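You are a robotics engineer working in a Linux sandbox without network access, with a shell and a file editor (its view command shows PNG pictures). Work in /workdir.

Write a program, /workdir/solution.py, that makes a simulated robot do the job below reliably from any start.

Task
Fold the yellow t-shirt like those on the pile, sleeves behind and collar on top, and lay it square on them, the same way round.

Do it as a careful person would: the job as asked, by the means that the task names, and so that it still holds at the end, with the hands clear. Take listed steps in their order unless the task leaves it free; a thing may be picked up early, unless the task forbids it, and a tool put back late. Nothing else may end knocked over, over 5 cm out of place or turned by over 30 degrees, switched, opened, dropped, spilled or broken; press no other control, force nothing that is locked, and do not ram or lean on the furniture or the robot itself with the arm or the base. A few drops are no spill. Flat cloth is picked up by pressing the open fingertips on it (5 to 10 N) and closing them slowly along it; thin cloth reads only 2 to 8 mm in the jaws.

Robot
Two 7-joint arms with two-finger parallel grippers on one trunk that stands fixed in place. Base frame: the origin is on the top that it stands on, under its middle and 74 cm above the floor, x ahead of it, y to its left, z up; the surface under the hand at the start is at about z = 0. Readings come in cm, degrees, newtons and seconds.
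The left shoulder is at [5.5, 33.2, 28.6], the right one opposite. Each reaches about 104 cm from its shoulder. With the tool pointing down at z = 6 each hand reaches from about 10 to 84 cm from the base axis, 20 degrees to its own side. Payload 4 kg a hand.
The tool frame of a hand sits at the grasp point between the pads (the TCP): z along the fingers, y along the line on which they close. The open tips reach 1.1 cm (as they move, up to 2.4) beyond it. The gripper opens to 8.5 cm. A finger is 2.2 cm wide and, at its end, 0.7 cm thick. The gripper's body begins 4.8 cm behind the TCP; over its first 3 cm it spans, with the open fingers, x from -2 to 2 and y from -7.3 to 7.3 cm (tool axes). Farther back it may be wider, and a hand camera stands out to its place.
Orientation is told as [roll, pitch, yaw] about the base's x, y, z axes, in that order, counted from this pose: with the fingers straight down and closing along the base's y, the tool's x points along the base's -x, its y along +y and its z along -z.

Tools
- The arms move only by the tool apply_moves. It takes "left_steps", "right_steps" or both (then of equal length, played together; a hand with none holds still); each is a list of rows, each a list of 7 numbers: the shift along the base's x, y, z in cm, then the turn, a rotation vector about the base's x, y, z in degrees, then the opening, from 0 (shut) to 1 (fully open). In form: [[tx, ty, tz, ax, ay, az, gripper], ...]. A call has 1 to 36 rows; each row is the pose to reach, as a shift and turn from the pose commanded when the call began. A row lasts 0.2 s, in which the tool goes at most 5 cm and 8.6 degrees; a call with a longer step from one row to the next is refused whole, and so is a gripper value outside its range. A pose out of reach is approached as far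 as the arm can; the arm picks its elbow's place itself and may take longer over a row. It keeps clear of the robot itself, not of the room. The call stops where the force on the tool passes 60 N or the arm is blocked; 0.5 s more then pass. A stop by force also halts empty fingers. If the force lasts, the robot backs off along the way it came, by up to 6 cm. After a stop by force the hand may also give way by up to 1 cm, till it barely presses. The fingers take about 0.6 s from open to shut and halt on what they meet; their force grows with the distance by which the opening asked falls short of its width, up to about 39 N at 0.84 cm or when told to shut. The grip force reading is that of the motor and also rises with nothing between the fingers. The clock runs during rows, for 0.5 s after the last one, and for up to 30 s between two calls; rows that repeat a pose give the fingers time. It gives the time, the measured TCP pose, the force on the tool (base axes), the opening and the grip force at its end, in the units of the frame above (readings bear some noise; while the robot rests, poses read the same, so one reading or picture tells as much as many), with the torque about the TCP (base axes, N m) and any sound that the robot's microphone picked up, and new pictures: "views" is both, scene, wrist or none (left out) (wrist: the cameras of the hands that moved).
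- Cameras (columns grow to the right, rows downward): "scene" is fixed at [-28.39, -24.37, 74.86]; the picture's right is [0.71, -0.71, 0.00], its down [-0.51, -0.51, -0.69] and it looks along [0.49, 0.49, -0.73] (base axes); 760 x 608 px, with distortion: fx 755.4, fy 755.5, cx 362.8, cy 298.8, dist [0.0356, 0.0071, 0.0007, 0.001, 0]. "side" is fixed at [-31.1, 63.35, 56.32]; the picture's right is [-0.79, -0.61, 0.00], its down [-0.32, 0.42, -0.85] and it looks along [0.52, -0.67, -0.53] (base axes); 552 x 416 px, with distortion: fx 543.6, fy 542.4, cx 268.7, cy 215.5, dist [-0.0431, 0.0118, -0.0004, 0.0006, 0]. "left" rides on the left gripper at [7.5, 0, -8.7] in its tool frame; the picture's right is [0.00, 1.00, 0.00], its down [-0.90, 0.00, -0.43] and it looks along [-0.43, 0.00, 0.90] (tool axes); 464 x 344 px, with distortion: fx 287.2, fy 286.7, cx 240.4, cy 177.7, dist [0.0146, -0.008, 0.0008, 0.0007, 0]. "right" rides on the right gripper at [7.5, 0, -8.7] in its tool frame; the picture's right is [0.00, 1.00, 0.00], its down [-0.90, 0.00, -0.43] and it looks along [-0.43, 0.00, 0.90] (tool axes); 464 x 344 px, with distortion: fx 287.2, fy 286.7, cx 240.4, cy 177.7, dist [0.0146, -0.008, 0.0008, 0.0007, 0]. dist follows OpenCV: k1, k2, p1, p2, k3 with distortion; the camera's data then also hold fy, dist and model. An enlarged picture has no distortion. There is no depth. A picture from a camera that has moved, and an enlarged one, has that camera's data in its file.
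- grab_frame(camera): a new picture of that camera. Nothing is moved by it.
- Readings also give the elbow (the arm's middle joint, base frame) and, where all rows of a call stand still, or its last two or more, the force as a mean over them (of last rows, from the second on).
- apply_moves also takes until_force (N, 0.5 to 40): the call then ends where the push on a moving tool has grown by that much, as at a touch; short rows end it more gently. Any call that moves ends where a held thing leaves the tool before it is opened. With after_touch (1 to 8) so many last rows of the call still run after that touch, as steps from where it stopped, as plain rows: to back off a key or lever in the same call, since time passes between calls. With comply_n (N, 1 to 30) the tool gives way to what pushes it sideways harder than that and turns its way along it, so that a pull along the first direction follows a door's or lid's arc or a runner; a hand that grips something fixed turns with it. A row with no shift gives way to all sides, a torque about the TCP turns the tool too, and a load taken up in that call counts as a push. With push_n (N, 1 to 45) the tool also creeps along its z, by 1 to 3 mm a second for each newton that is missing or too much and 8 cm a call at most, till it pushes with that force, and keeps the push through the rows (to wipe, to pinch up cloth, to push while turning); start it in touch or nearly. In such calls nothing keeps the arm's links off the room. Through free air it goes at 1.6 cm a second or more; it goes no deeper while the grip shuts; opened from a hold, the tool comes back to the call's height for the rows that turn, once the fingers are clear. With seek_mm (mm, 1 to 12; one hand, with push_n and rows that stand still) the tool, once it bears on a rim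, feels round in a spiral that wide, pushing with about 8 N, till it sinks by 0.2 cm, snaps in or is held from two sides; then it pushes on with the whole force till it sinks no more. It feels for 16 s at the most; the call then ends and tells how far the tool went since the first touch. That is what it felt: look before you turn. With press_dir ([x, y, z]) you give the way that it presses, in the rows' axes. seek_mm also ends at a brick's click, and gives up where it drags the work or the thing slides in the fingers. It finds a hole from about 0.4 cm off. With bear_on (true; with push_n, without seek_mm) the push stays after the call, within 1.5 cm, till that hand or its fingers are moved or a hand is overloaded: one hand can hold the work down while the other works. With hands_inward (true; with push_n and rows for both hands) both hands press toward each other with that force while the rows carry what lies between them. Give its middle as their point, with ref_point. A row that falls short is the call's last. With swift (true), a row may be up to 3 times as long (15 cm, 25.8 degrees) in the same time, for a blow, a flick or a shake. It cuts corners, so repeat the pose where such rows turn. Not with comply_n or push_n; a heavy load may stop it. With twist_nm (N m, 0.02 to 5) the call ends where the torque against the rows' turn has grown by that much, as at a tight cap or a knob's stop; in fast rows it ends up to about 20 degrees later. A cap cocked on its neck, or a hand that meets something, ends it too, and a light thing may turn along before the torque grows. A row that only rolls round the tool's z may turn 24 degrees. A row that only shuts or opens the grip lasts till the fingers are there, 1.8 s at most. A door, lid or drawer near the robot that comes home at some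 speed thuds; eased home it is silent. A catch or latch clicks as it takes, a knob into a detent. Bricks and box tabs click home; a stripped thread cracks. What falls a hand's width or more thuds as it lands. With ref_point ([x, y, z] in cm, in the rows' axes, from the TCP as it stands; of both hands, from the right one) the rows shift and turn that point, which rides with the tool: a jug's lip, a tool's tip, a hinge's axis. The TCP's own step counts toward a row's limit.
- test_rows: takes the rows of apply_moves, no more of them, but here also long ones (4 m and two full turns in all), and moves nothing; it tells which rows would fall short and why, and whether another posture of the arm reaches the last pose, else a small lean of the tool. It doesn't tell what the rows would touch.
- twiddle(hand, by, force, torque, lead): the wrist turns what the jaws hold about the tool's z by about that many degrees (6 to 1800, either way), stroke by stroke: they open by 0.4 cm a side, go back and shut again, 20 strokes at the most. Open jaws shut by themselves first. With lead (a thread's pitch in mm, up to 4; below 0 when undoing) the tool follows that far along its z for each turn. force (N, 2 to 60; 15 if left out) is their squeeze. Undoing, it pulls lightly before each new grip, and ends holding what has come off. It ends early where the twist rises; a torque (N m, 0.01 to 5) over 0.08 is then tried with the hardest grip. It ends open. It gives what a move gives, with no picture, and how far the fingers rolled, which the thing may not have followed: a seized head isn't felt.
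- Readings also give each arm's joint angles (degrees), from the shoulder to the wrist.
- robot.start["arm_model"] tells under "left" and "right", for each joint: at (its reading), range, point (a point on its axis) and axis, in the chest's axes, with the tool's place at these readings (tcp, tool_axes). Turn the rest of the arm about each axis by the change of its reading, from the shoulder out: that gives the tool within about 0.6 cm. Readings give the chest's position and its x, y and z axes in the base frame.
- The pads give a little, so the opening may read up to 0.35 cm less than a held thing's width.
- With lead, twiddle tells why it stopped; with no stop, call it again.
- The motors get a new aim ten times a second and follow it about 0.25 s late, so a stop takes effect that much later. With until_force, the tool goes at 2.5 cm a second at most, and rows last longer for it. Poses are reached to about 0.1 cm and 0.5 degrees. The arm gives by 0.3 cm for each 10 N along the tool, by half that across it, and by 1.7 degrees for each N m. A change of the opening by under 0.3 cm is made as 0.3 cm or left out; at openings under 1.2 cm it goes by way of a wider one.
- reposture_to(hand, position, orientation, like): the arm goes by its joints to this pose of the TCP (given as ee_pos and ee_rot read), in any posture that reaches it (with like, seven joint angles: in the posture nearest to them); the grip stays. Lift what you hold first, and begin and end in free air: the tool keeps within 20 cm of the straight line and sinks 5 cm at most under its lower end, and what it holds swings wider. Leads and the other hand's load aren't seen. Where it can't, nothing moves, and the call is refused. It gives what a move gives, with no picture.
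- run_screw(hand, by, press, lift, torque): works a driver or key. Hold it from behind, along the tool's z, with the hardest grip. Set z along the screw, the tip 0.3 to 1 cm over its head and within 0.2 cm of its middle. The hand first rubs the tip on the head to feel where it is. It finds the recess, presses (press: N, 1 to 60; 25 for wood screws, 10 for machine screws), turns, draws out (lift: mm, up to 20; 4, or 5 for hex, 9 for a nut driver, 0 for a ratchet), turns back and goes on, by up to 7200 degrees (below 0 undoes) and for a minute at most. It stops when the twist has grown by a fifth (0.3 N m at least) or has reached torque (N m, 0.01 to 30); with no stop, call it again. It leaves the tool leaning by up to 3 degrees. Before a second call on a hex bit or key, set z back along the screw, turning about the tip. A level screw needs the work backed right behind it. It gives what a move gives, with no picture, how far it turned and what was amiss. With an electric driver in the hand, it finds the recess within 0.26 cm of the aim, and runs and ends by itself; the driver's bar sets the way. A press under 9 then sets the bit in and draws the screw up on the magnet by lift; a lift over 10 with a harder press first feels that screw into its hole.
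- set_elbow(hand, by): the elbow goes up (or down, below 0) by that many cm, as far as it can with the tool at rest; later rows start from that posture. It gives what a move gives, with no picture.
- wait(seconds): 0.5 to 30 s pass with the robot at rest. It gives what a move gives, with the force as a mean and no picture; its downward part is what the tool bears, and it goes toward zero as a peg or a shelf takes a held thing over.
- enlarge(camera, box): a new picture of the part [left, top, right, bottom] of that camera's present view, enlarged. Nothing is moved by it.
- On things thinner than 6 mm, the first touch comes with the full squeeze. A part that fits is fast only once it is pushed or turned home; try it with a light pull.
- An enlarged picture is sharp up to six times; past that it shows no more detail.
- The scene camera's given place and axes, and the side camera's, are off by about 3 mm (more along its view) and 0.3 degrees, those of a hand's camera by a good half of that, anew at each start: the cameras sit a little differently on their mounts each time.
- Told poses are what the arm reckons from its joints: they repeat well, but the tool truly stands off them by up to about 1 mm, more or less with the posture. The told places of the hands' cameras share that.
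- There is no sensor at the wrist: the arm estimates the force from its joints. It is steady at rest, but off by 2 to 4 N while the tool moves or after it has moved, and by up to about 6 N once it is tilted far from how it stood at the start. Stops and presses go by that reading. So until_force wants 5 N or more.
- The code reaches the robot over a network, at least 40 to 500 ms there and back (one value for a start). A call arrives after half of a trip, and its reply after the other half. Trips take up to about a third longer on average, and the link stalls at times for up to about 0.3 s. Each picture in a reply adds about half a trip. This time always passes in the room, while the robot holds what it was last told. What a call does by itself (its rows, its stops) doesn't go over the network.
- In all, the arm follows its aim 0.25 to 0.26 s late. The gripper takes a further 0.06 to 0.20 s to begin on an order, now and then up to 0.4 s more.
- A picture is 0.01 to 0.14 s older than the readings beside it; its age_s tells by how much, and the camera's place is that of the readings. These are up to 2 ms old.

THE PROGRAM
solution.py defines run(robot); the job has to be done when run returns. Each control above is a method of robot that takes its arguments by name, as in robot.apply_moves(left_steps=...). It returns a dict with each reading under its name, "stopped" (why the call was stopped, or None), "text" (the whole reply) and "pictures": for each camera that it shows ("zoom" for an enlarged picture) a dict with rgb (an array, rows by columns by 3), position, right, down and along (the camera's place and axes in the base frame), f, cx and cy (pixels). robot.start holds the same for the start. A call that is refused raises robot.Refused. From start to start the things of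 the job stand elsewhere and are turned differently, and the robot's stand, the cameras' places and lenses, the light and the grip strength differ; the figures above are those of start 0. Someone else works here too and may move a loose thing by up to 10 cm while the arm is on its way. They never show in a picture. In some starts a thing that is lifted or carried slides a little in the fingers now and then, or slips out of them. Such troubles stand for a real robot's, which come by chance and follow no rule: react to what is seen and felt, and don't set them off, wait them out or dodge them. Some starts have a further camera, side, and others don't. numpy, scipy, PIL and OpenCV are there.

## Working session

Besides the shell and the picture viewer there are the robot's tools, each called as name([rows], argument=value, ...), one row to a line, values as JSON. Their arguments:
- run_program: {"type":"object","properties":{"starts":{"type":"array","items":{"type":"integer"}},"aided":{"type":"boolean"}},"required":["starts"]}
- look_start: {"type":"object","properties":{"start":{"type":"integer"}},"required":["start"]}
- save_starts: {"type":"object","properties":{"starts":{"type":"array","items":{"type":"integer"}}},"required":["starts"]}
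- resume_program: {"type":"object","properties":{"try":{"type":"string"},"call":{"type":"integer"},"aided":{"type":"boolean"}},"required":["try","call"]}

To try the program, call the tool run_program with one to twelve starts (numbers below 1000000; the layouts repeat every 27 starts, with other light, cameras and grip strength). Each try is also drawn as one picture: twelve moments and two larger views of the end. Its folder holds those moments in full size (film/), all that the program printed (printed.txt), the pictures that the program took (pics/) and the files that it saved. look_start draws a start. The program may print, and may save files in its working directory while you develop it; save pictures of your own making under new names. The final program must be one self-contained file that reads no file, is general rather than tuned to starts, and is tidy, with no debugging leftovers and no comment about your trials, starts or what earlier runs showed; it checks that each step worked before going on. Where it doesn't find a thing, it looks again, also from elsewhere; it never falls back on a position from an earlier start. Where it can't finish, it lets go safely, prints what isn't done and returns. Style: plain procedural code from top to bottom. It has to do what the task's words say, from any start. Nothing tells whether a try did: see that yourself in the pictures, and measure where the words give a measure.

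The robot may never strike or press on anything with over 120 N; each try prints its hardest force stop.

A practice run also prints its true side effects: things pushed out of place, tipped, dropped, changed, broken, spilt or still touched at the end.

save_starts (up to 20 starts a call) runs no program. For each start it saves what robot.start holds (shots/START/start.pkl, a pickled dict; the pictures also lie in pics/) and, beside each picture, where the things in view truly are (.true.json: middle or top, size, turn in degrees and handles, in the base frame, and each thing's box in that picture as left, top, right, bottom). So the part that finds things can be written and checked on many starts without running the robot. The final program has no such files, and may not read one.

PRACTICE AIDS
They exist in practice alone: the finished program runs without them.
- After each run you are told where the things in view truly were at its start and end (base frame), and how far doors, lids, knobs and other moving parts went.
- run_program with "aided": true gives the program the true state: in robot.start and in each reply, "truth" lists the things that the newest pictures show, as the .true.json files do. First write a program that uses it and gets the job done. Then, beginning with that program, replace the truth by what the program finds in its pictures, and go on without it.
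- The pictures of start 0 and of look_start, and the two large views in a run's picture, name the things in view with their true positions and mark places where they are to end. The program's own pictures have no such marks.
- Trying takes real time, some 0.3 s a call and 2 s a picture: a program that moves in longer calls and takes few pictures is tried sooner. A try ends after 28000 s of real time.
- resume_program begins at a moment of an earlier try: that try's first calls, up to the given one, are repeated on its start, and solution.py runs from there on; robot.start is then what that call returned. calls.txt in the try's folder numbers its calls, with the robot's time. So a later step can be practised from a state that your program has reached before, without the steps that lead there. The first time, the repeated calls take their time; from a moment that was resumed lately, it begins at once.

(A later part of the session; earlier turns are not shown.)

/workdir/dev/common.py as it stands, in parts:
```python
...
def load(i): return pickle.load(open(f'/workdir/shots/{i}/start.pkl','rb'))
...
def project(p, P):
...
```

View /workdir/dev/o.png

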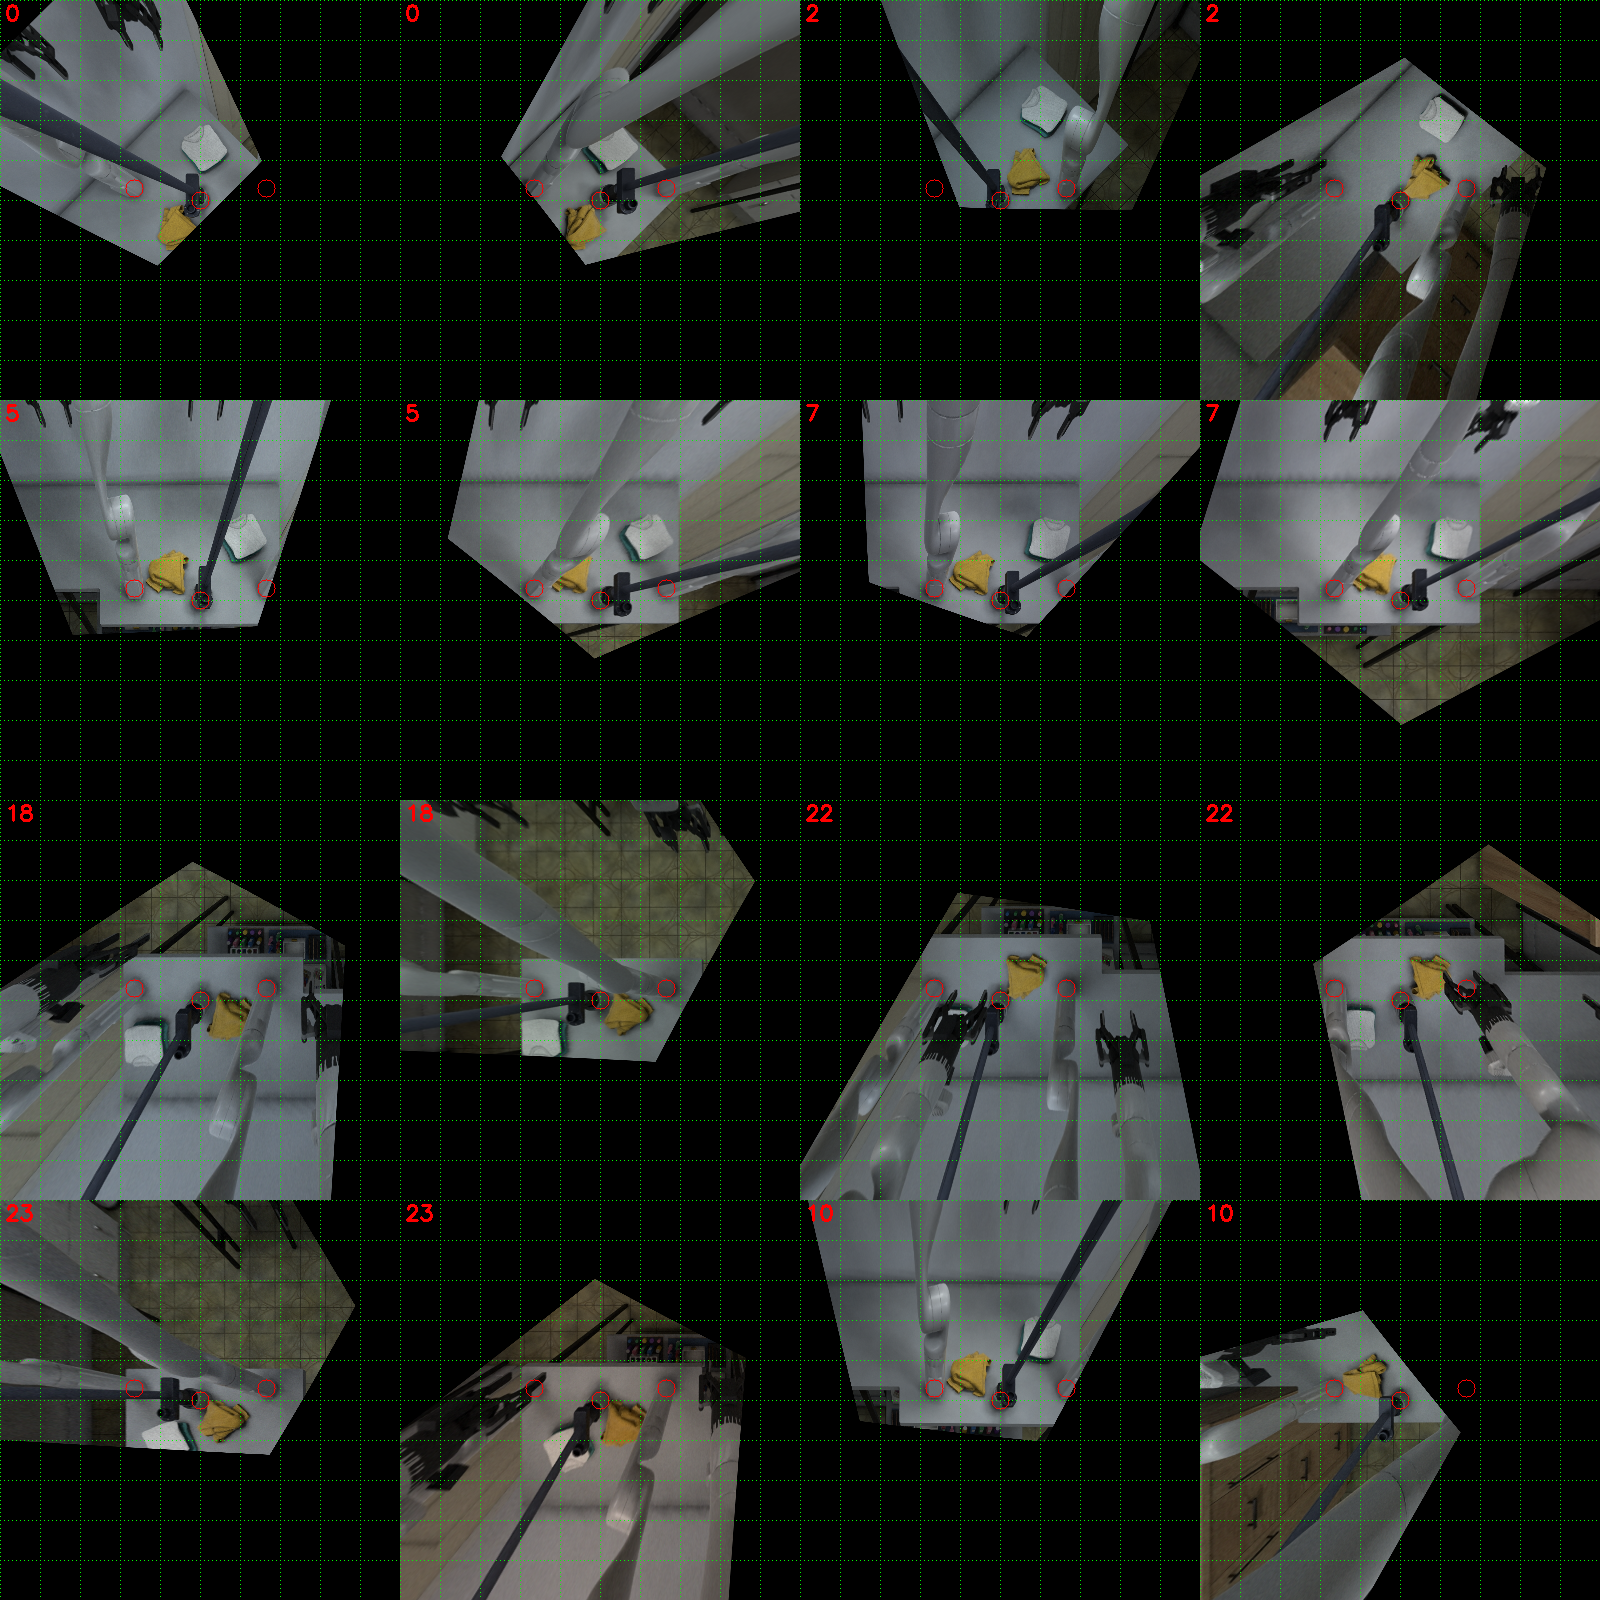

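```bash
cd /workdir; cat > dev/base0.py <<'EOF'
import time, json
import numpy as np, cv2
from scipy.spatial.transform import Rotation as Rot
R0=np.diag([-1.,1,-1])
S={}
def rot(yaw=0,tilt=0,roll=0):
    return Rot.from_euler('xyz',[roll,tilt,yaw],degrees=True)
def init(robot):
    S['robot']=robot; S['r']=robot.start; S['t0']=time.time()
    for h in ('left','right'): S[h+'g']=1.0 if robot.start[h+'_opening']>8 else (0 if robot.start[h+'_opening']<1 else robot.start[h+'_opening']/8.5)
def pose(h):
    r=S['r']; return np.array(r[h+'_ee_pos']),Rot.from_euler('xyz',r[h+'_ee_rot'],degrees=True)
def log(tag):
    r=S['r']
    print(f"[{time.time()-S['t0']:.0f}s real, t={r['t']}] {tag} stopped={r['stopped']}")
    for h in ('left','right'):
        print('    ',h,r[h+'_ee_pos'],r[h+'_ee_rot'],'F',r[h+'_contact_force'],'open',r[h+'_opening'],r[h+'_finger_force'],r[h+'_joint angles'])
    for t in r.get('truth',[]) or []:
        if 'yellow' in t['name']: print('    ',t)
def go(tag='',speed=4.0,n=None,views=None,hold=0,kw={},**goals):
    plan={}; N=1
    for h,(p,R,g) in goals.items():
        p0,Q=pose(h)
        d=np.zeros(3) if p is None else np.array(p,float)-p0
        w=np.zeros(3) if R is None else (R*Q.inv()).as_rotvec(degrees=True)
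        g=S[h+'g'] if g is None else g
        plan[h]=(d,w,S[h+'g'],g)
        N=max(N,int(np.ceil(np.linalg.norm(d)/speed)),int(np.ceil(np.linalg.norm(w)/8)))
    if n: N=max(N,n)
    a={}
    for h,(d,w,g0,g) in plan.items():
        a[h+'_steps']=[[*map(float,d*min(1,k/N)),*map(float,w*min(1,k/N)),float(g0+(g-g0)*min(1,k/N))] for k in range(1,N+1+hold)]
        S[h+'g']=g
    if views: a['views']=views
    S['r']=S['robot'].apply_moves(**a,**kw); log(tag); return S['r']
EOF
cat dev/base0.py > solution.py; cat >> solution.py <<'EOF'
def run(robot):
    init(robot)
    import os; print(os.getcwd(), os.path.exists('/workdir/dev/common.py'), os.cpu_count())
    print(robot.start['truth'])
    go('look',right=([22,10,25],rot(60,15),1),views='wrist')
    r=robot.enlarge(camera='right',box=[116,86,348,258]); print(r['text']); print({k:(v if k!='rgb' else v.shape) for k,v in r['pictures']['zoom'].items()})
    go('look',right=([14,16,18],rot(90,0),1),views='wrist')
    print(robot.test_rows(right_steps=[[0,0,-17,0,0,0,1],[0,0,30,0,0,0,1],[-10,10,0,0,0,0,1],[-30,0,0,0,0,0,1]]))
    go('above',right=([18.9,8.5,8],rot(90,0),0.5),views='wrist')
    r=go('down',right=([18.9,8.5,0],None,None),speed=1,kw=dict(until_force=6)); print(r['text'])
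    r=go('close',right=(None,None,0),n=8,hold=2,kw=dict(push_n=7),views='wrist'); print(r['text'])
    go('up',right=([22,12,20],None,None),speed=2,views='both')
    go('up',right=([32,14,45],None,None),speed=2,views='both')
    S['r']=robot.wait(seconds=2); log('wait')
EOF
```

```text
(no output)
```

run_program(starts=[5], aided=true)

```text
start 5: the program ran to its end; ended at 25 s after 10 calls; force stops 0; side effects: tee is still touched; picture: runs/004_start5/film.png
truly, at the start (base frame, cm): yellow t-shirt middle [13.5, 16.2, 2.3], its own corners (two of the hem, then the upper outer ends) [[4.6, 14.3, 0.2], [11.5, 8.3, 1.5], [18.9, 7.3, 1.1], [10.0, 26.3, 0.1]], the middle of its top edge [24.2, 12.7, 1.4], 24% lying open; folded white t-shirt middle [29.8, -20.4, 3.0], turned -63.0 degrees; folded teal t-shirt middle [29.9, -19.5, 1.0], turned -66.0 degrees
truly, at the end (base frame, cm): yellow t-shirt middle [28.0, 16.7, 24.2], its own corners (two of the hem, then the upper outer ends) [[35.5, 11.1, 19.8], [31.9, 14.2, 32.5], [30.0, 12.4, 37.1], [26.8, 16.9, 0.9]], the middle of its top edge [35.9, 15.8, 22.7], 13% lying open
an force: [0.06, -0.09, 0.04]
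left_ft_torque: [0.02, 0.05, 0.04]
left_opening: 8.53
left_finger_force: 0.0
left_joint angles: [-11.8, 16.3, 28.2, 92.8, -8.0, 72.8, -138.6]
left_elbow: [17.69, 36.12, 68.91]
right_ee_pos: [18.86, 8.58, 2.64]
right_ee_rot: [0.0, -0.2, 90.0]
right_contact_force: [-0.1, -0.4, 7.7]
right_mean force: [-0.59, -0.06, 7.02]
right_ft_torque: [-0.17, 0.18, -0.02]
right_opening: 0.69
right_finger_force: 8.0
right_joint angles: [47.4, 48.1, -38.8, 107.6, 45.5, 40.9, 156.9]
right_elbow: [27.51, -10.6, 57.0]
right joints allow a turn about the tool's z of: [350.0, -40.0]
chest position: [0.01, -0.0, 28.58]
chest axes: [[1.0, 0.0, 0.0], [0.0, 1.0, 0.0], [0.0, 0.0, 1.0]]
[115s real, t=19.2] up stopped=None
     left [40.65, 55.44, 28.61] [0.0, 0.0, 0.0] F [0.0, -0.1, 0.2] open 8.53 0.0 [-11.8, 16.3, 28.2, 92.8, -7.9, 72.8, -138.6]
     right [22.05, 11.87, 19.76] [0.0, 0.0, 90.0] F [-0.7, 2.3, -1.0] open 0.64 6.7 [36.9, 41.2, -58.4, 88.5, 36.4, 71.1, 168.8]
     {'name': 'yellow t-shirt', 'centre': [16.9, 16.1, 7.5], 'corners': [[4.3, 21.1, 0.9], [19.4, 5.5, 0.3], [26.2, 13.1, 6.9], [9.4, 27.4, 0.4]], 'top_z': 19.7, 'own_corners': [[19.4, 5.5, 0.3], [22.6, 11.6, 12.5], [22.2, 10.7, 17.4], [9.9, 26.2, 0.1]], 'lies_open': 0.23, 'neck': [25.6, 12.9, 2.8]}
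[157s real, t=22.3] up stopped=None
     left [40.65, 55.44, 28.61] [0.0, 0.0, 0.0] F [0.0, -0.1, 0.1] open 8.53 0.3 [-11.8, 16.3, 28.2, 92.8, -8.0, 72.8, -138.6]
     right [29.79, 13.58, 39.5] [0.2, -0.1, 90.0] F [-0.5, -0.1, 1.1] open 0.64 6.9 [38.0, 51.3, -94.3, 47.7, 61.4, 117.5, 175.5]
     {'name': 'yellow t-shirt', 'centre': [28.1, 16.7, 24.1], 'corners': [[19.9, 17.9, 5.7], [25.8, 10.7, 17.0], [37.3, 16.2, 17.9], [28.9, 24.7, 27.6]], 'top_z': 39.5, 'own_corners': [[35.6, 11.2, 19.8], [31.9, 14.2, 32.5], [30.0, 12.4, 37.1], [27.3, 16.7, 0.9]], 'lies_open': 0.13, 'neck': [36.0, 16.0, 22.8]}
[183s real, t=25.0] wait stopped=None
     left [40.65, 55.45, 28.61] [0.0, 0.0, 0.0] F [0.1, -0.1, 0.0] open 8.53 0.0 [-11.8, 16.3, 28.2, 92.8, -8.0, 72.8, -138.6]
     right [29.8, 13.58, 39.51] [0.1, -0.2, 90.0] F [-0.6, 0.0, 1.1] open 0.64 7.0 [38.0, 51.3, -94.3, 47.7, 61.4, 117.5, 175.5]
     {'name': 'yellow t-shirt', 'centre': [28.0, 16.7, 24.2], 'corners': [[19.8, 18.3, 5.8], [25.7, 10.9, 16.9], [37.1, 16.2, 17.8], [29.0, 24.8, 27.6]], 'top_z': 39.5, 'own_corners': [[35.5, 11.2, 19.8], [31.9, 14.2, 32.5], [30.0, 12.4, 37.1], [26.9, 16.9, 0.9]], 'lies_open': 0.13, 'neck': [35.9, 15.8, 22.7]}
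```

```bash
cd /workdir; ls -R runs/004_start5; cat runs/004_start5/calls.txt; head -c 7000 runs/004_start5/printed.txt
```

```text
runs/004_start5:
calls.txt
film
film.png
pics
printed.txt
solution.py

runs/004_start5/film:
00_0s.png
01_0s.png
02_6s.png
03_6s.png
04_17s.png
05_17s.png
06_19s.png
07_19s.png
08_22s.png
09_22s.png
10_25s.png
11_25s.png

runs/004_start5/pics:
000_left.json
000_left.png
000_right.json
000_right.png
000_scene.json
000_scene.png
000_side.json
000_side.png
001_right.json
001_right.png
002_zoom.json
002_zoom.png
003_right.json
003_right.png
005_right.json
005_right.png
008_right.json
008_right.png
010_right.json
010_right.png
010_scene.json
010_scene.png
011_right.json
011_right.png
011_scene.json
011_scene.png
1 2.4 s apply_moves
2 2.5 s enlarge
3 4.2 s apply_moves
4 4.4 s test_rows
5 5.8 s apply_moves
6 9.1 s apply_moves
7 16.7 s apply_moves
8 19.2 s apply_moves
9 22.3 s apply_moves
10 25.0 s wait
/workdir/runs/004_start5 True 2
[{'name': 'yellow t-shirt', 'centre': [13.5, 16.2, 2.3], 'corners': [[3.4, 10.0, 0.4], [19.0, 6.2, 2.3], [24.7, 13.5, 1.3], [9.5, 27.6, 0.5]], 'top_z': 6.0, 'own_corners': [[4.6, 14.3, 0.2], [11.5, 8.3, 1.5], [18.9, 7.3, 1.1], [10.0, 26.3, 0.1]], 'lies_open': 0.24, 'neck': [24.2, 12.7, 1.4]}, {'name': 'folded white t-shirt', 'centre': [29.8, -20.4, 3.0], 'size': [18.0, 19.9, 2.0], 'yaw': -63.0, 'tilt': 0, 'foot_top_z': [2.0, 4.1]}, {'name': 'folded teal t-shirt', 'centre': [29.9, -19.5, 1.0], 'size': [18.0, 19.9, 2.0], 'yaw': -66.0, 'tilt': 0, 'foot_top_z': [-0.2, 2.2]}]
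[3s real, t=2.4] look stopped=None
     left [40.64, 55.45, 28.61] [0.0, 0.0, 0.0] F [0.1, 0.0, 0.0] open 8.53 0.1 [-11.8, 16.3, 28.2, 92.8, -7.9, 72.8, -138.6]
     right [21.95, 10.02, 24.96] [-0.2, 15.1, 60.1] F [0.2, 0.9, 0.1] open 8.53 0.0 [59.2, 35.4, -16.6, 71.2, 6.1, 89.4, 165.2]
     {'name': 'yellow t-shirt', 'centre': [13.5, 16.2, 2.3], 'corners': [[3.4, 10.0, 0.4], [19.0, 6.2, 2.3], [24.7, 13.5, 1.3], [9.5, 27.6, 0.5]], 'top_z': 6.0, 'own_corners': [[4.6, 14.3, 0.2], [11.5, 8.3, 1.5], [18.9, 7.3, 1.1], [10.0, 26.3, 0.1]], 'lies_open': 0.24, 'neck': [24.2, 12.7, 1.4]}
2.00 times; it has an f, cx and cy of its own
{'position': array([19.46,  5.76, 35.36]), 'right': array([-0.8654,  0.5011, -0.0019]), 'down': array([0.4926, 0.8514, 0.1801]), 'along': array([ 0.0919,  0.1548, -0.9836]), 'f': 575.7, 'cx': 248.8, 'cy': 185.4, 'age_s': 0.114, 'rgb': (348, 464, 3)}
[6s real, t=4.2] look stopped=None
     left [40.65, 55.44, 28.6] [0.0, 0.0, 0.0] F [0.0, 0.0, 0.0] open 8.53 0.1 [-11.8, 16.3, 28.2, 92.8, -8.0, 72.9, -138.6]
     right [14.01, 16.06, 18.06] [0.1, -0.1, 89.9] F [-1.1, 2.1, 1.4] open 8.53 0.1 [59.3, 36.8, -35.5, 86.3, 22.7, 64.1, 170.6]
     {'name': 'yellow t-shirt', 'centre': [13.5, 16.2, 2.3], 'corners': [[3.4, 10.0, 0.4], [19.0, 6.2, 2.3], [24.7, 13.5, 1.3], [9.5, 27.6, 0.5]], 'top_z': 6.0, 'own_corners': [[4.6, 14.3, 0.2], [11.5, 8.3, 1.5], [18.9, 7.3, 1.1], [10.0, 26.3, 0.1]], 'lies_open': 0.24, 'neck': [24.2, 12.7, 1.4]}
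{'stopped': None, 'text': 'right hand would fall short: row 2, 3, 4 (row 2: joint 6, 7 at its end (1 is at the shoulder); short by 0.8 cm and 0.0 degrees; another posture of the arm reaches the last pose)', 'right hand would fall short': 'row 2, 3, 4 (row 2: joint 6, 7 at its end (1 is at the shoulder); short by 0.8 cm and 0.0 degrees; another posture of the arm reaches the last pose)', 'truth': [{'name': 'yellow t-shirt', 'centre': [13.5, 16.2, 2.3], 'corners': [[3.4, 10.0, 0.4], [19.0, 6.2, 2.3], [24.7, 13.5, 1.3], [9.5, 27.6, 0.5]], 'top_z': 6.0, 'own_corners': [[4.6, 14.3, 0.2], [11.5, 8.3, 1.5], [18.9, 7.3, 1.1], [10.0, 26.3, 0.1]], 'lies_open': 0.24, 'neck': [24.2, 12.7, 1.4]}, {'name': 'folded white t-shirt', 'centre': [29.8, -20.4, 3.0], 'size': [18.0, 19.9, 2.0], 'yaw': -63.0, 'tilt': 0, 'foot_top_z': [2.0, 4.1]}, {'name': 'folded teal t-shirt', 'centre': [29.9, -19.5, 1.0], 'size': [18.0, 19.9, 2.0], 'yaw': -66.0, 'tilt': 0, 'foot_top_z': [-0.2, 2.2]}], 'pictures': {}}
[10s real, t=5.8] above stopped=None
     left [40.65, 55.44, 28.6] [0.0, 0.0, 0.0] F [0.1, -0.2, 0.0] open 8.53 0.0 [-11.8, 16.3, 28.2, 92.8, -8.0, 72.8, -138.6]
     right [18.92, 8.38, 8.0] [0.1, 0.0, 89.8] F [-0.7, 0.7, 0.5] open 4.24 0.1 [44.2, 42.8, -43.7, 105.8, 39.2, 47.8, 161.8]
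     {'name': 'yellow t-shirt', 'centre': [13.5, 16.2, 2.3], 'corners': [[3.6, 8.6, 1.4], [19.0, 6.2, 2.3], [24.0, 15.3, 0.2], [9.5, 27.6, 0.5]], 'top_z': 6.0, 'own_corners': [[4.6, 14.3, 0.2], [11.5, 8.3, 1.5], [19.0, 7.3, 1.1], [10.0, 26.3, 0.1]], 'lies_open': 0.24, 'neck': [24.2, 12.8, 1.4]}
[25s real, t=9.1] down stopped=stopped in row 8 (right hand): the force on the tool changed by as much as was asked; the commanded pose now lies on the row's line, as far along as the tool got
     left [40.65, 55.44, 28.61] [0.0, 0.0, 0.0] F [0.1, -0.1, 0.0] open 8.53 0.1 [-11.8, 16.3, 28.2, 92.8, -8.0, 72.8, -138.6]
     right [18.86, 8.52, 2.55] [0.1, 0.0, 89.8] F [-1.2, -1.5, 5.6] open 4.24 0.7 [47.4, 48.2, -38.7, 107.5, 45.2, 40.9, 157.0]
     {'name': 'yellow t-shirt', 'centre': [13.5, 15.9, 2.0], 'corners': [[3.7, 8.1, 1.3], [19.1, 6.9, 0.7], [24.0, 15.2, 0.4], [9.5, 27.6, 0.4]], 'top_z': 5.8, 'own_corners': [[4.5, 14.2, 0.2], [11.1, 8.5, 0.2], [18.8, 6.8, 0.1], [10.0, 26.3, 0.1]], 'lies_open': 0.24, 'neck': [24.1, 12.6, 1.4]}
t: 9.1
left_ee_pos: [40.65, 55.44, 28.61]
left_ee_rot: [0.0, 0.0, 0.0]
left_contact_force: [0.1, -0.1, 0.0]
left_ft_torque: [0.01, 0.04, 0.04]
left_opening: 8.53
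left_finger_force: 0.1
left_joint angles: [-11.8, 16.3, 28.2, 92.8, -8.0, 72.8, -138.6]
left_elbow: [17.69, 36.12, 68.91]
right_ee_pos: [18.86, 8.52, 2.55]
right_ee_rot: [0.1, 0.0, 89.8]
right_contact_force: [-1.2, -1.5, 5.6]
right_ft_torque: [0.14, -0.19, -0.06]
right_opening: 4.24
right_finger_force: 0.7
right_joint angles: [47.4, 48.2, -38.7, 107.5, 45.2, 40.9, 157.0]
right_elbow: [27.6, -10.61, 56.92]
right joints allow a turn about the tool's z of: [350.0, -40.0]
chest position: [0.01, -0.0, 28.58]
chest axes: [[1.0, 0.0, 0.0], [0.0, 1.0, 0.0], [0.0, 0.0, 1.0]]
stopped in row 8 (right hand): the force on the tool changed by as much as was asked; the commanded pose now lies on the row's line, as far along as the tool got
[90s real, t=16.7] close stopped=None
     left [40.65, 55.44, 28.61] [0.0, 0.0, 0.0] F [0.1, -0.1, 0.1] open 8.53 0.0 [-11.8, 16.3, 28.2, 92.8, -8.0, 72.8, -138.6]
     right [18.86, 8.58, 2.64] [0.0, -0.2, 90.0] F [-0.1, -0.4, 7.7] open 0.69 8.0 [47.4, 48.1, -38.8, 107.6, 45.5, 40.9, 156.9]
     {'name': 'yellow t-shirt', 'centre': [13.9, 15.7, 2.0], 'corners': [[3.9, 10.2, 0.5], [19.1, 6.7, 1.1], [25.1, 13.8, 1.2], [9.4, 27.4, 0.4]], 'top_z': 5.9, 'own_corners': [[4.4, 13.6, 0.2], [12.4, 8.3, 0.1], [19.1, 7.4, 0.2], [9.9, 26.2, 0.1]], 'lies_open': 0.24, 'neck': [24.5, 13.1, 1.3]}
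t: 16.7
left_ee_pos: [40.65, 55.44, 28.61]
left_ee_rot: [0.0, 0.0, 0.0]
left_contact_force: [0.1, -0.1, 0.1]
left_mean force: [0.06, -0.09, 0.04]
left_ft_torque: [0.02, 0.05, 0.04]
left_opening: 8.53
left_finger_force: 0.0
left_joint angles: [-11.8, 16.3, 28.2, 92.8, -8.0, 72.8, -138.6]
left_elbow: [17.69, 36.12, 68.91]
right_ee_pos: [18.86, 8.58, 2.64]
right_ee_rot: [0.0, -0.2, 90.0]
right_contact_force: [-0.1, -0.4, 7.7]
right_mean force: [-0.59, -0.06, 7.02]
right_ft_torque: [-0.17, 0.18, -0.02]
right_opening: 0.69
right_finger_force: 8.0
right_joint angles: [47.4, 48.1, -38.8, 107.6, 45.5, 40.9, 156.9]
right_elbow: [27.51, -10.6, 57.0]
right joints allow a turn about the tool's z of: [350.0, -40.0]
chest position: [0.01, -0.0, 28.58]
chest axes: [[1.0, 0.0, 0.0], [0.0, 1.0, 0.0], [0.0, 0.0, 1.0]]
[115s real, t=19.2] up stopped=None
     left [40.65, 55.44, 28.61] [0.0, 0.0, 0.0] F [0.0, -0.1, 0.2] open 8.53 0.0 [-11.8, 16.3, 28.2, 92.8, -7.9, 72.8, -138.6]
     right [22.05, 11.87, 19.76] [0.0, 0.0, 90.0] F [-0.7, 2.3, -1.0] open 0.64 6.7 [36.9, 41.2, -58.4, 88.5, 36.4, 71.1, 168.8]
     {'n
```

View /workdir/runs/004_start5/film.png

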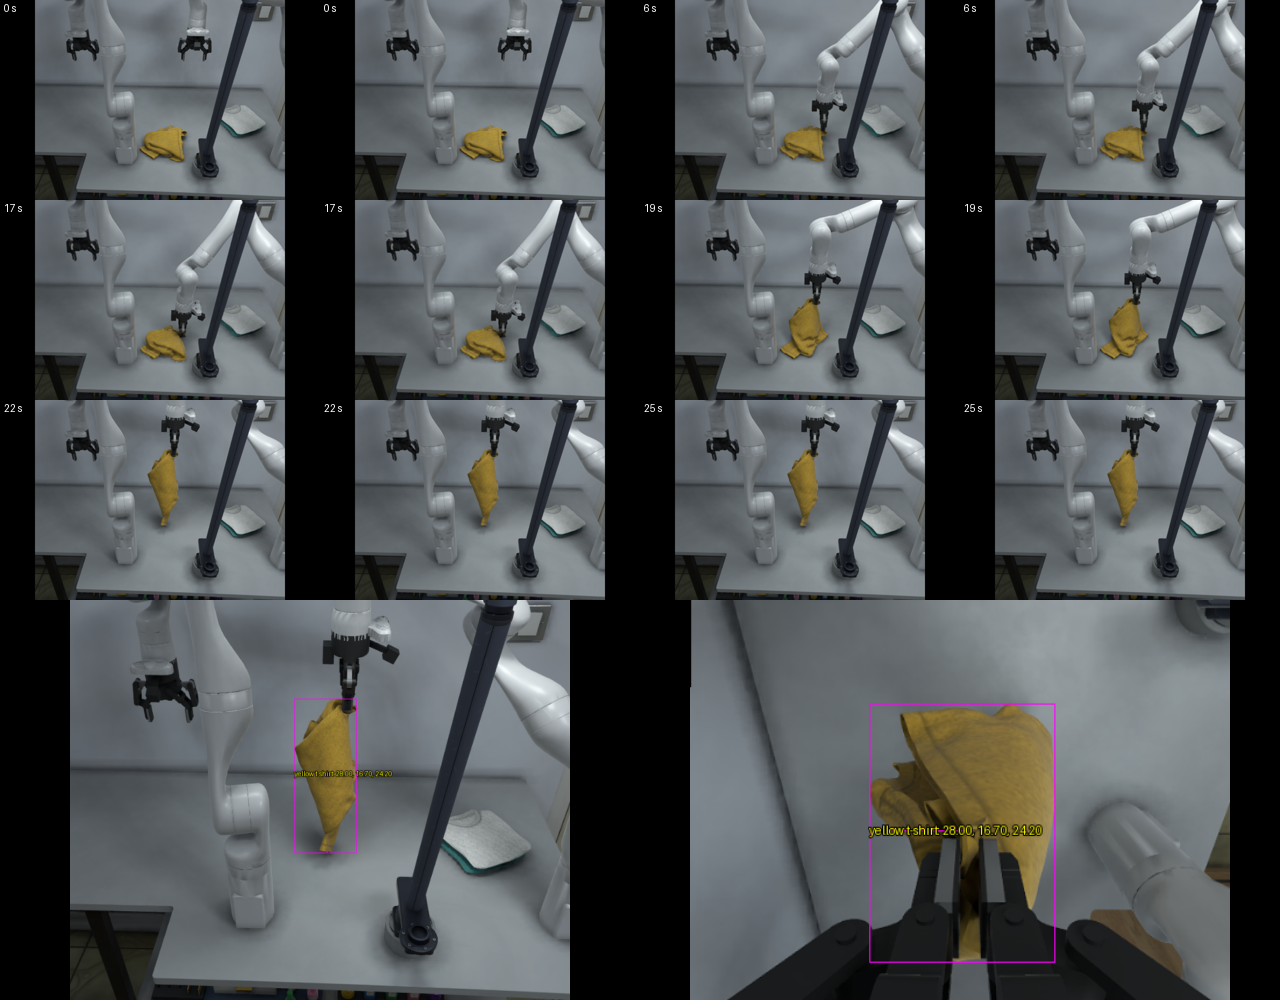

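```bash
cd /workdir; cat > dev/mont.py <<'EOF'
import sys, cv2, numpy as np, os
def mont(files,out,cols=3,w=560):
    ims=[]
    for f in files:
        im=cv2.imread(f); h=int(im.shape[0]*w/im.shape[1]); im=cv2.resize(im,(w,h),interpolation=cv2.INTER_CUBIC if w>im.shape[1] else cv2.INTER_AREA)
        cv2.putText(im,os.path.basename(f)[:-4],(4,16),0,0.55,(0,0,255),2); ims.append(im)
    H=max(i.shape[0] for i in ims); R=(len(ims)+cols-1)//cols
    M=np.zeros((H*R,w*cols,3),np.uint8)
    for k,im in enumerate(ims): M[H*(k//cols):H*(k//cols)+im.shape[0],w*(k%cols):w*(k%cols+1)]=im
    cv2.imwrite(out,M)
if __name__=='__main__': mont(sys.argv[3:],'/workdir/dev/v.png',int(sys.argv[1]),int(sys.argv[2]))
EOF
cd runs/004_start5/pics; python3 /workdir/dev/mont.py 2 700 001_right.png 002_zoom.png 003_right.png 005_right.png; ps aux | head -20
```

```text
USER       PID %CPU %MEM    VSZ   RSS TTY      STAT START   TIME COMMAND
root         1  0.3  0.3  64704 12756 ?        S<Ll 23:12   0:02 /process_api --firecracker-init --addr 0.0.0.0:2024 --max-ws-buffer-size 32768 --block-local-connections --log-vsock-port 5002 --control-vsock-port 5001 --listen-vsock-port 2024 --tcp-readiness-only --auth-required
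root         2  0.0  0.0      0     0 ?        S    23:12   0:00 [kthreadd]
root         3  0.0  0.0      0     0 ?        S    23:12   0:00 [pool_workqueue_release]
root         4  0.0  0.0      0     0 ?        I<   23:12   0:00 [kworker/R-rcu_gp]
root         5  0.0  0.0      0     0 ?        I<   23:12   0:00 [kworker/R-sync_wq]
root         6  0.0  0.0      0     0 ?        I<   23:12   0:00 [kworker/R-kvfree_rcu_reclaim]
root         7  0.0  0.0      0     0 ?        I<   23:12   0:00 [kworker/R-slub_flushwq]
root         8  0.0  0.0      0     0 ?        I<   23:12   0:00 [kworker/R-netns]
root        10  0.0  0.0      0     0 ?        I<   23:12   0:00 [kworker/0:0H-kblockd]
root        11  0.0  0.0      0     0 ?        I    23:12   0:00 [kworker/0:1-virtio_vsock]
root        12  0.0  0.0      0     0 ?        I    23:12   0:00 [kworker/u8:0-ext4-rsv-conversion]
root        13  0.0  0.0      0     0 ?        I<   23:12   0:00 [kworker/R-mm_percpu_wq]
root        14  0.0  0.0      0     0 ?        S    23:12   0:00 [ksoftirqd/0]
root        15  0.0  0.0      0     0 ?        I    23:12   0:00 [rcu_preempt]
root        16  0.0  0.0      0     0 ?        S    23:12   0:00 [rcu_exp_par_gp_kthread_worker/0]
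root        17  0.0  0.0      0     0 ?        S    23:12   0:00 [rcu_exp_gp_kthread_worker]
root        18  0.0  0.0      0     0 ?        S    23:12   0:00 [migration/0]
root        19  0.0  0.0      0     0 ?        I<   23:12   0:00 [kworker/R-vmap_drain]
root        20  0.0  0.0      0     0 ?        I<   23:12   0:00 [kworker/R-vmap_drain_helpers]
```

View /workdir/dev/v.png

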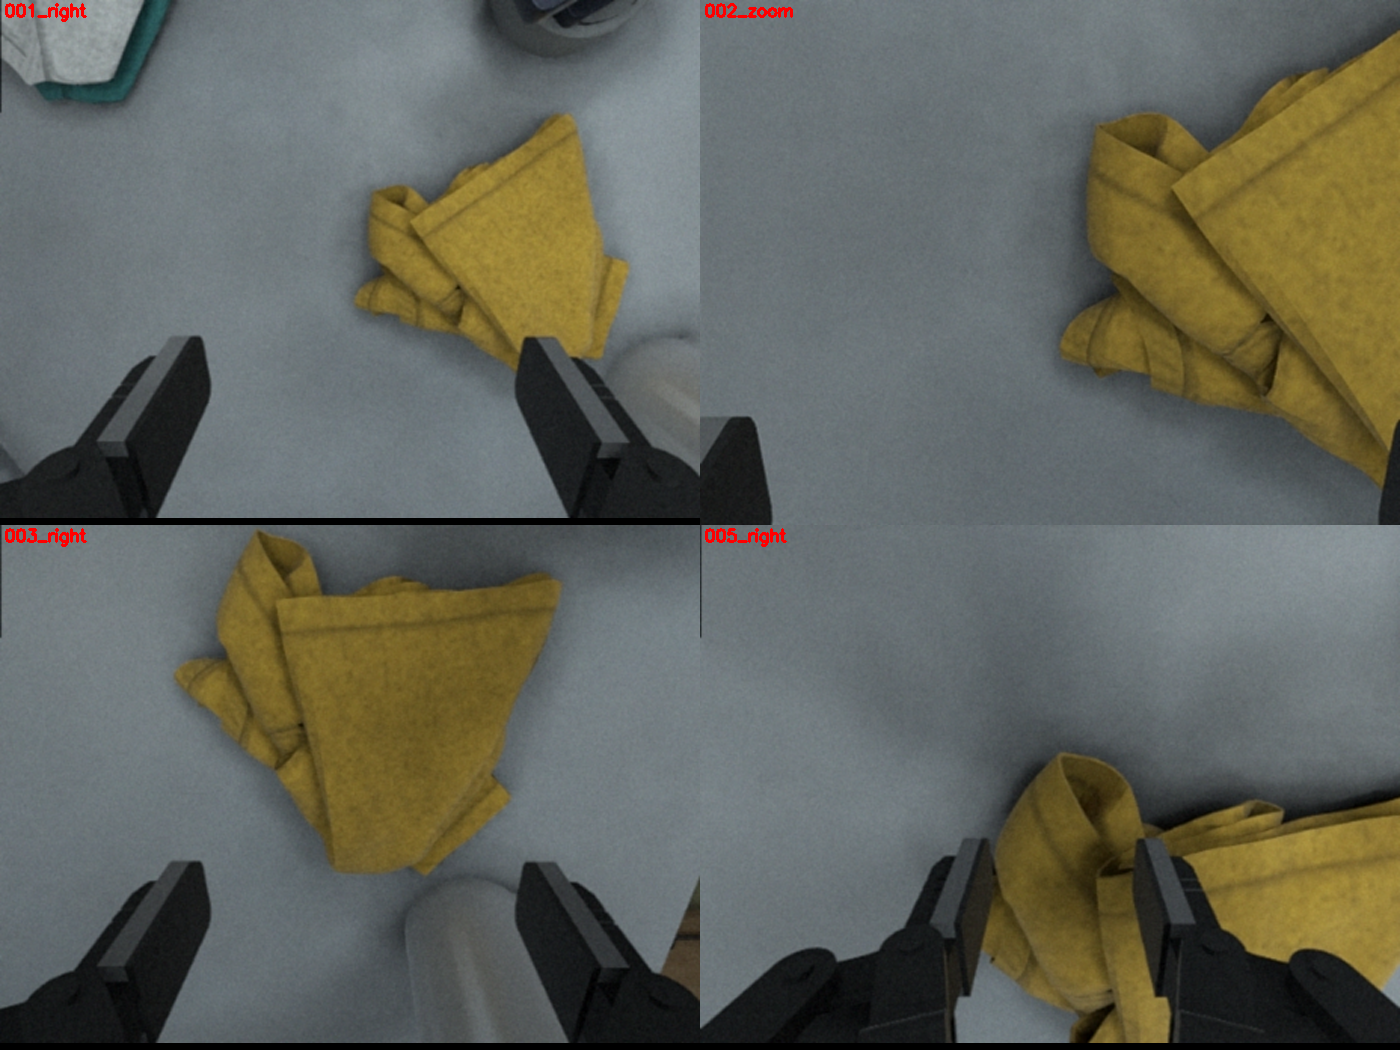

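```bash
cd /workdir; which gcc cc g++ clang tcc rustc go; pip list 2>/dev/null | head -40; python3 -V; cat > dev/t1.py <<'EOF'
import sys; sys.path.insert(0,'/workdir/dev')
from common import *
ims=[]
for i,c in ((7,'side'),(22,'scene'),(18,'scene'),(5,'scene'),(23,'scene'),(22,'side'),(18,'side'),(23,'side'),(19,'side')):
    p=load(i)['pictures'][c]; im=p['rgb'].copy()
    for x,col in ((0,(255,0,0)),(-10,(0,255,0)),(-20,(0,0,255))):
      for z in range(0,121,10):
        uv,d=project(p,[x,0,z]); 
        if d>0: cv2.circle(im,tuple(int(v) for v in uv),2,col,-1)
    ims.append(cv2.resize(im,(560,440)))
cv2.imwrite('/workdir/dev/v.png',np.vstack([np.hstack(ims[k:k+3]) for k in (0,3,6)])[...,::-1])
EOF
python3 dev/t1.py
```

```text
Python 3.13.15which: no gcc in (/usr/local/sbin:/usr/local/bin:/usr/sbin:/usr/bin:/sbin:/bin)
which: no cc in (/usr/local/sbin:/usr/local/bin:/usr/sbin:/usr/bin:/sbin:/bin)
which: no g++ in (/usr/local/sbin:/usr/local/bin:/usr/sbin:/usr/bin:/sbin:/bin)
which: no clang in (/usr/local/sbin:/usr/local/bin:/usr/sbin:/usr/bin:/sbin:/bin)
which: no tcc in (/usr/local/sbin:/usr/local/bin:/usr/sbin:/usr/bin:/sbin:/bin)
which: no rustc in (/usr/local/sbin:/usr/local/bin:/usr/sbin:/usr/bin:/sbin:/bin)
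which: no go in (/usr/local/sbin:/usr/local/bin:/usr/sbin:/usr/bin:/sbin:/bin)
```

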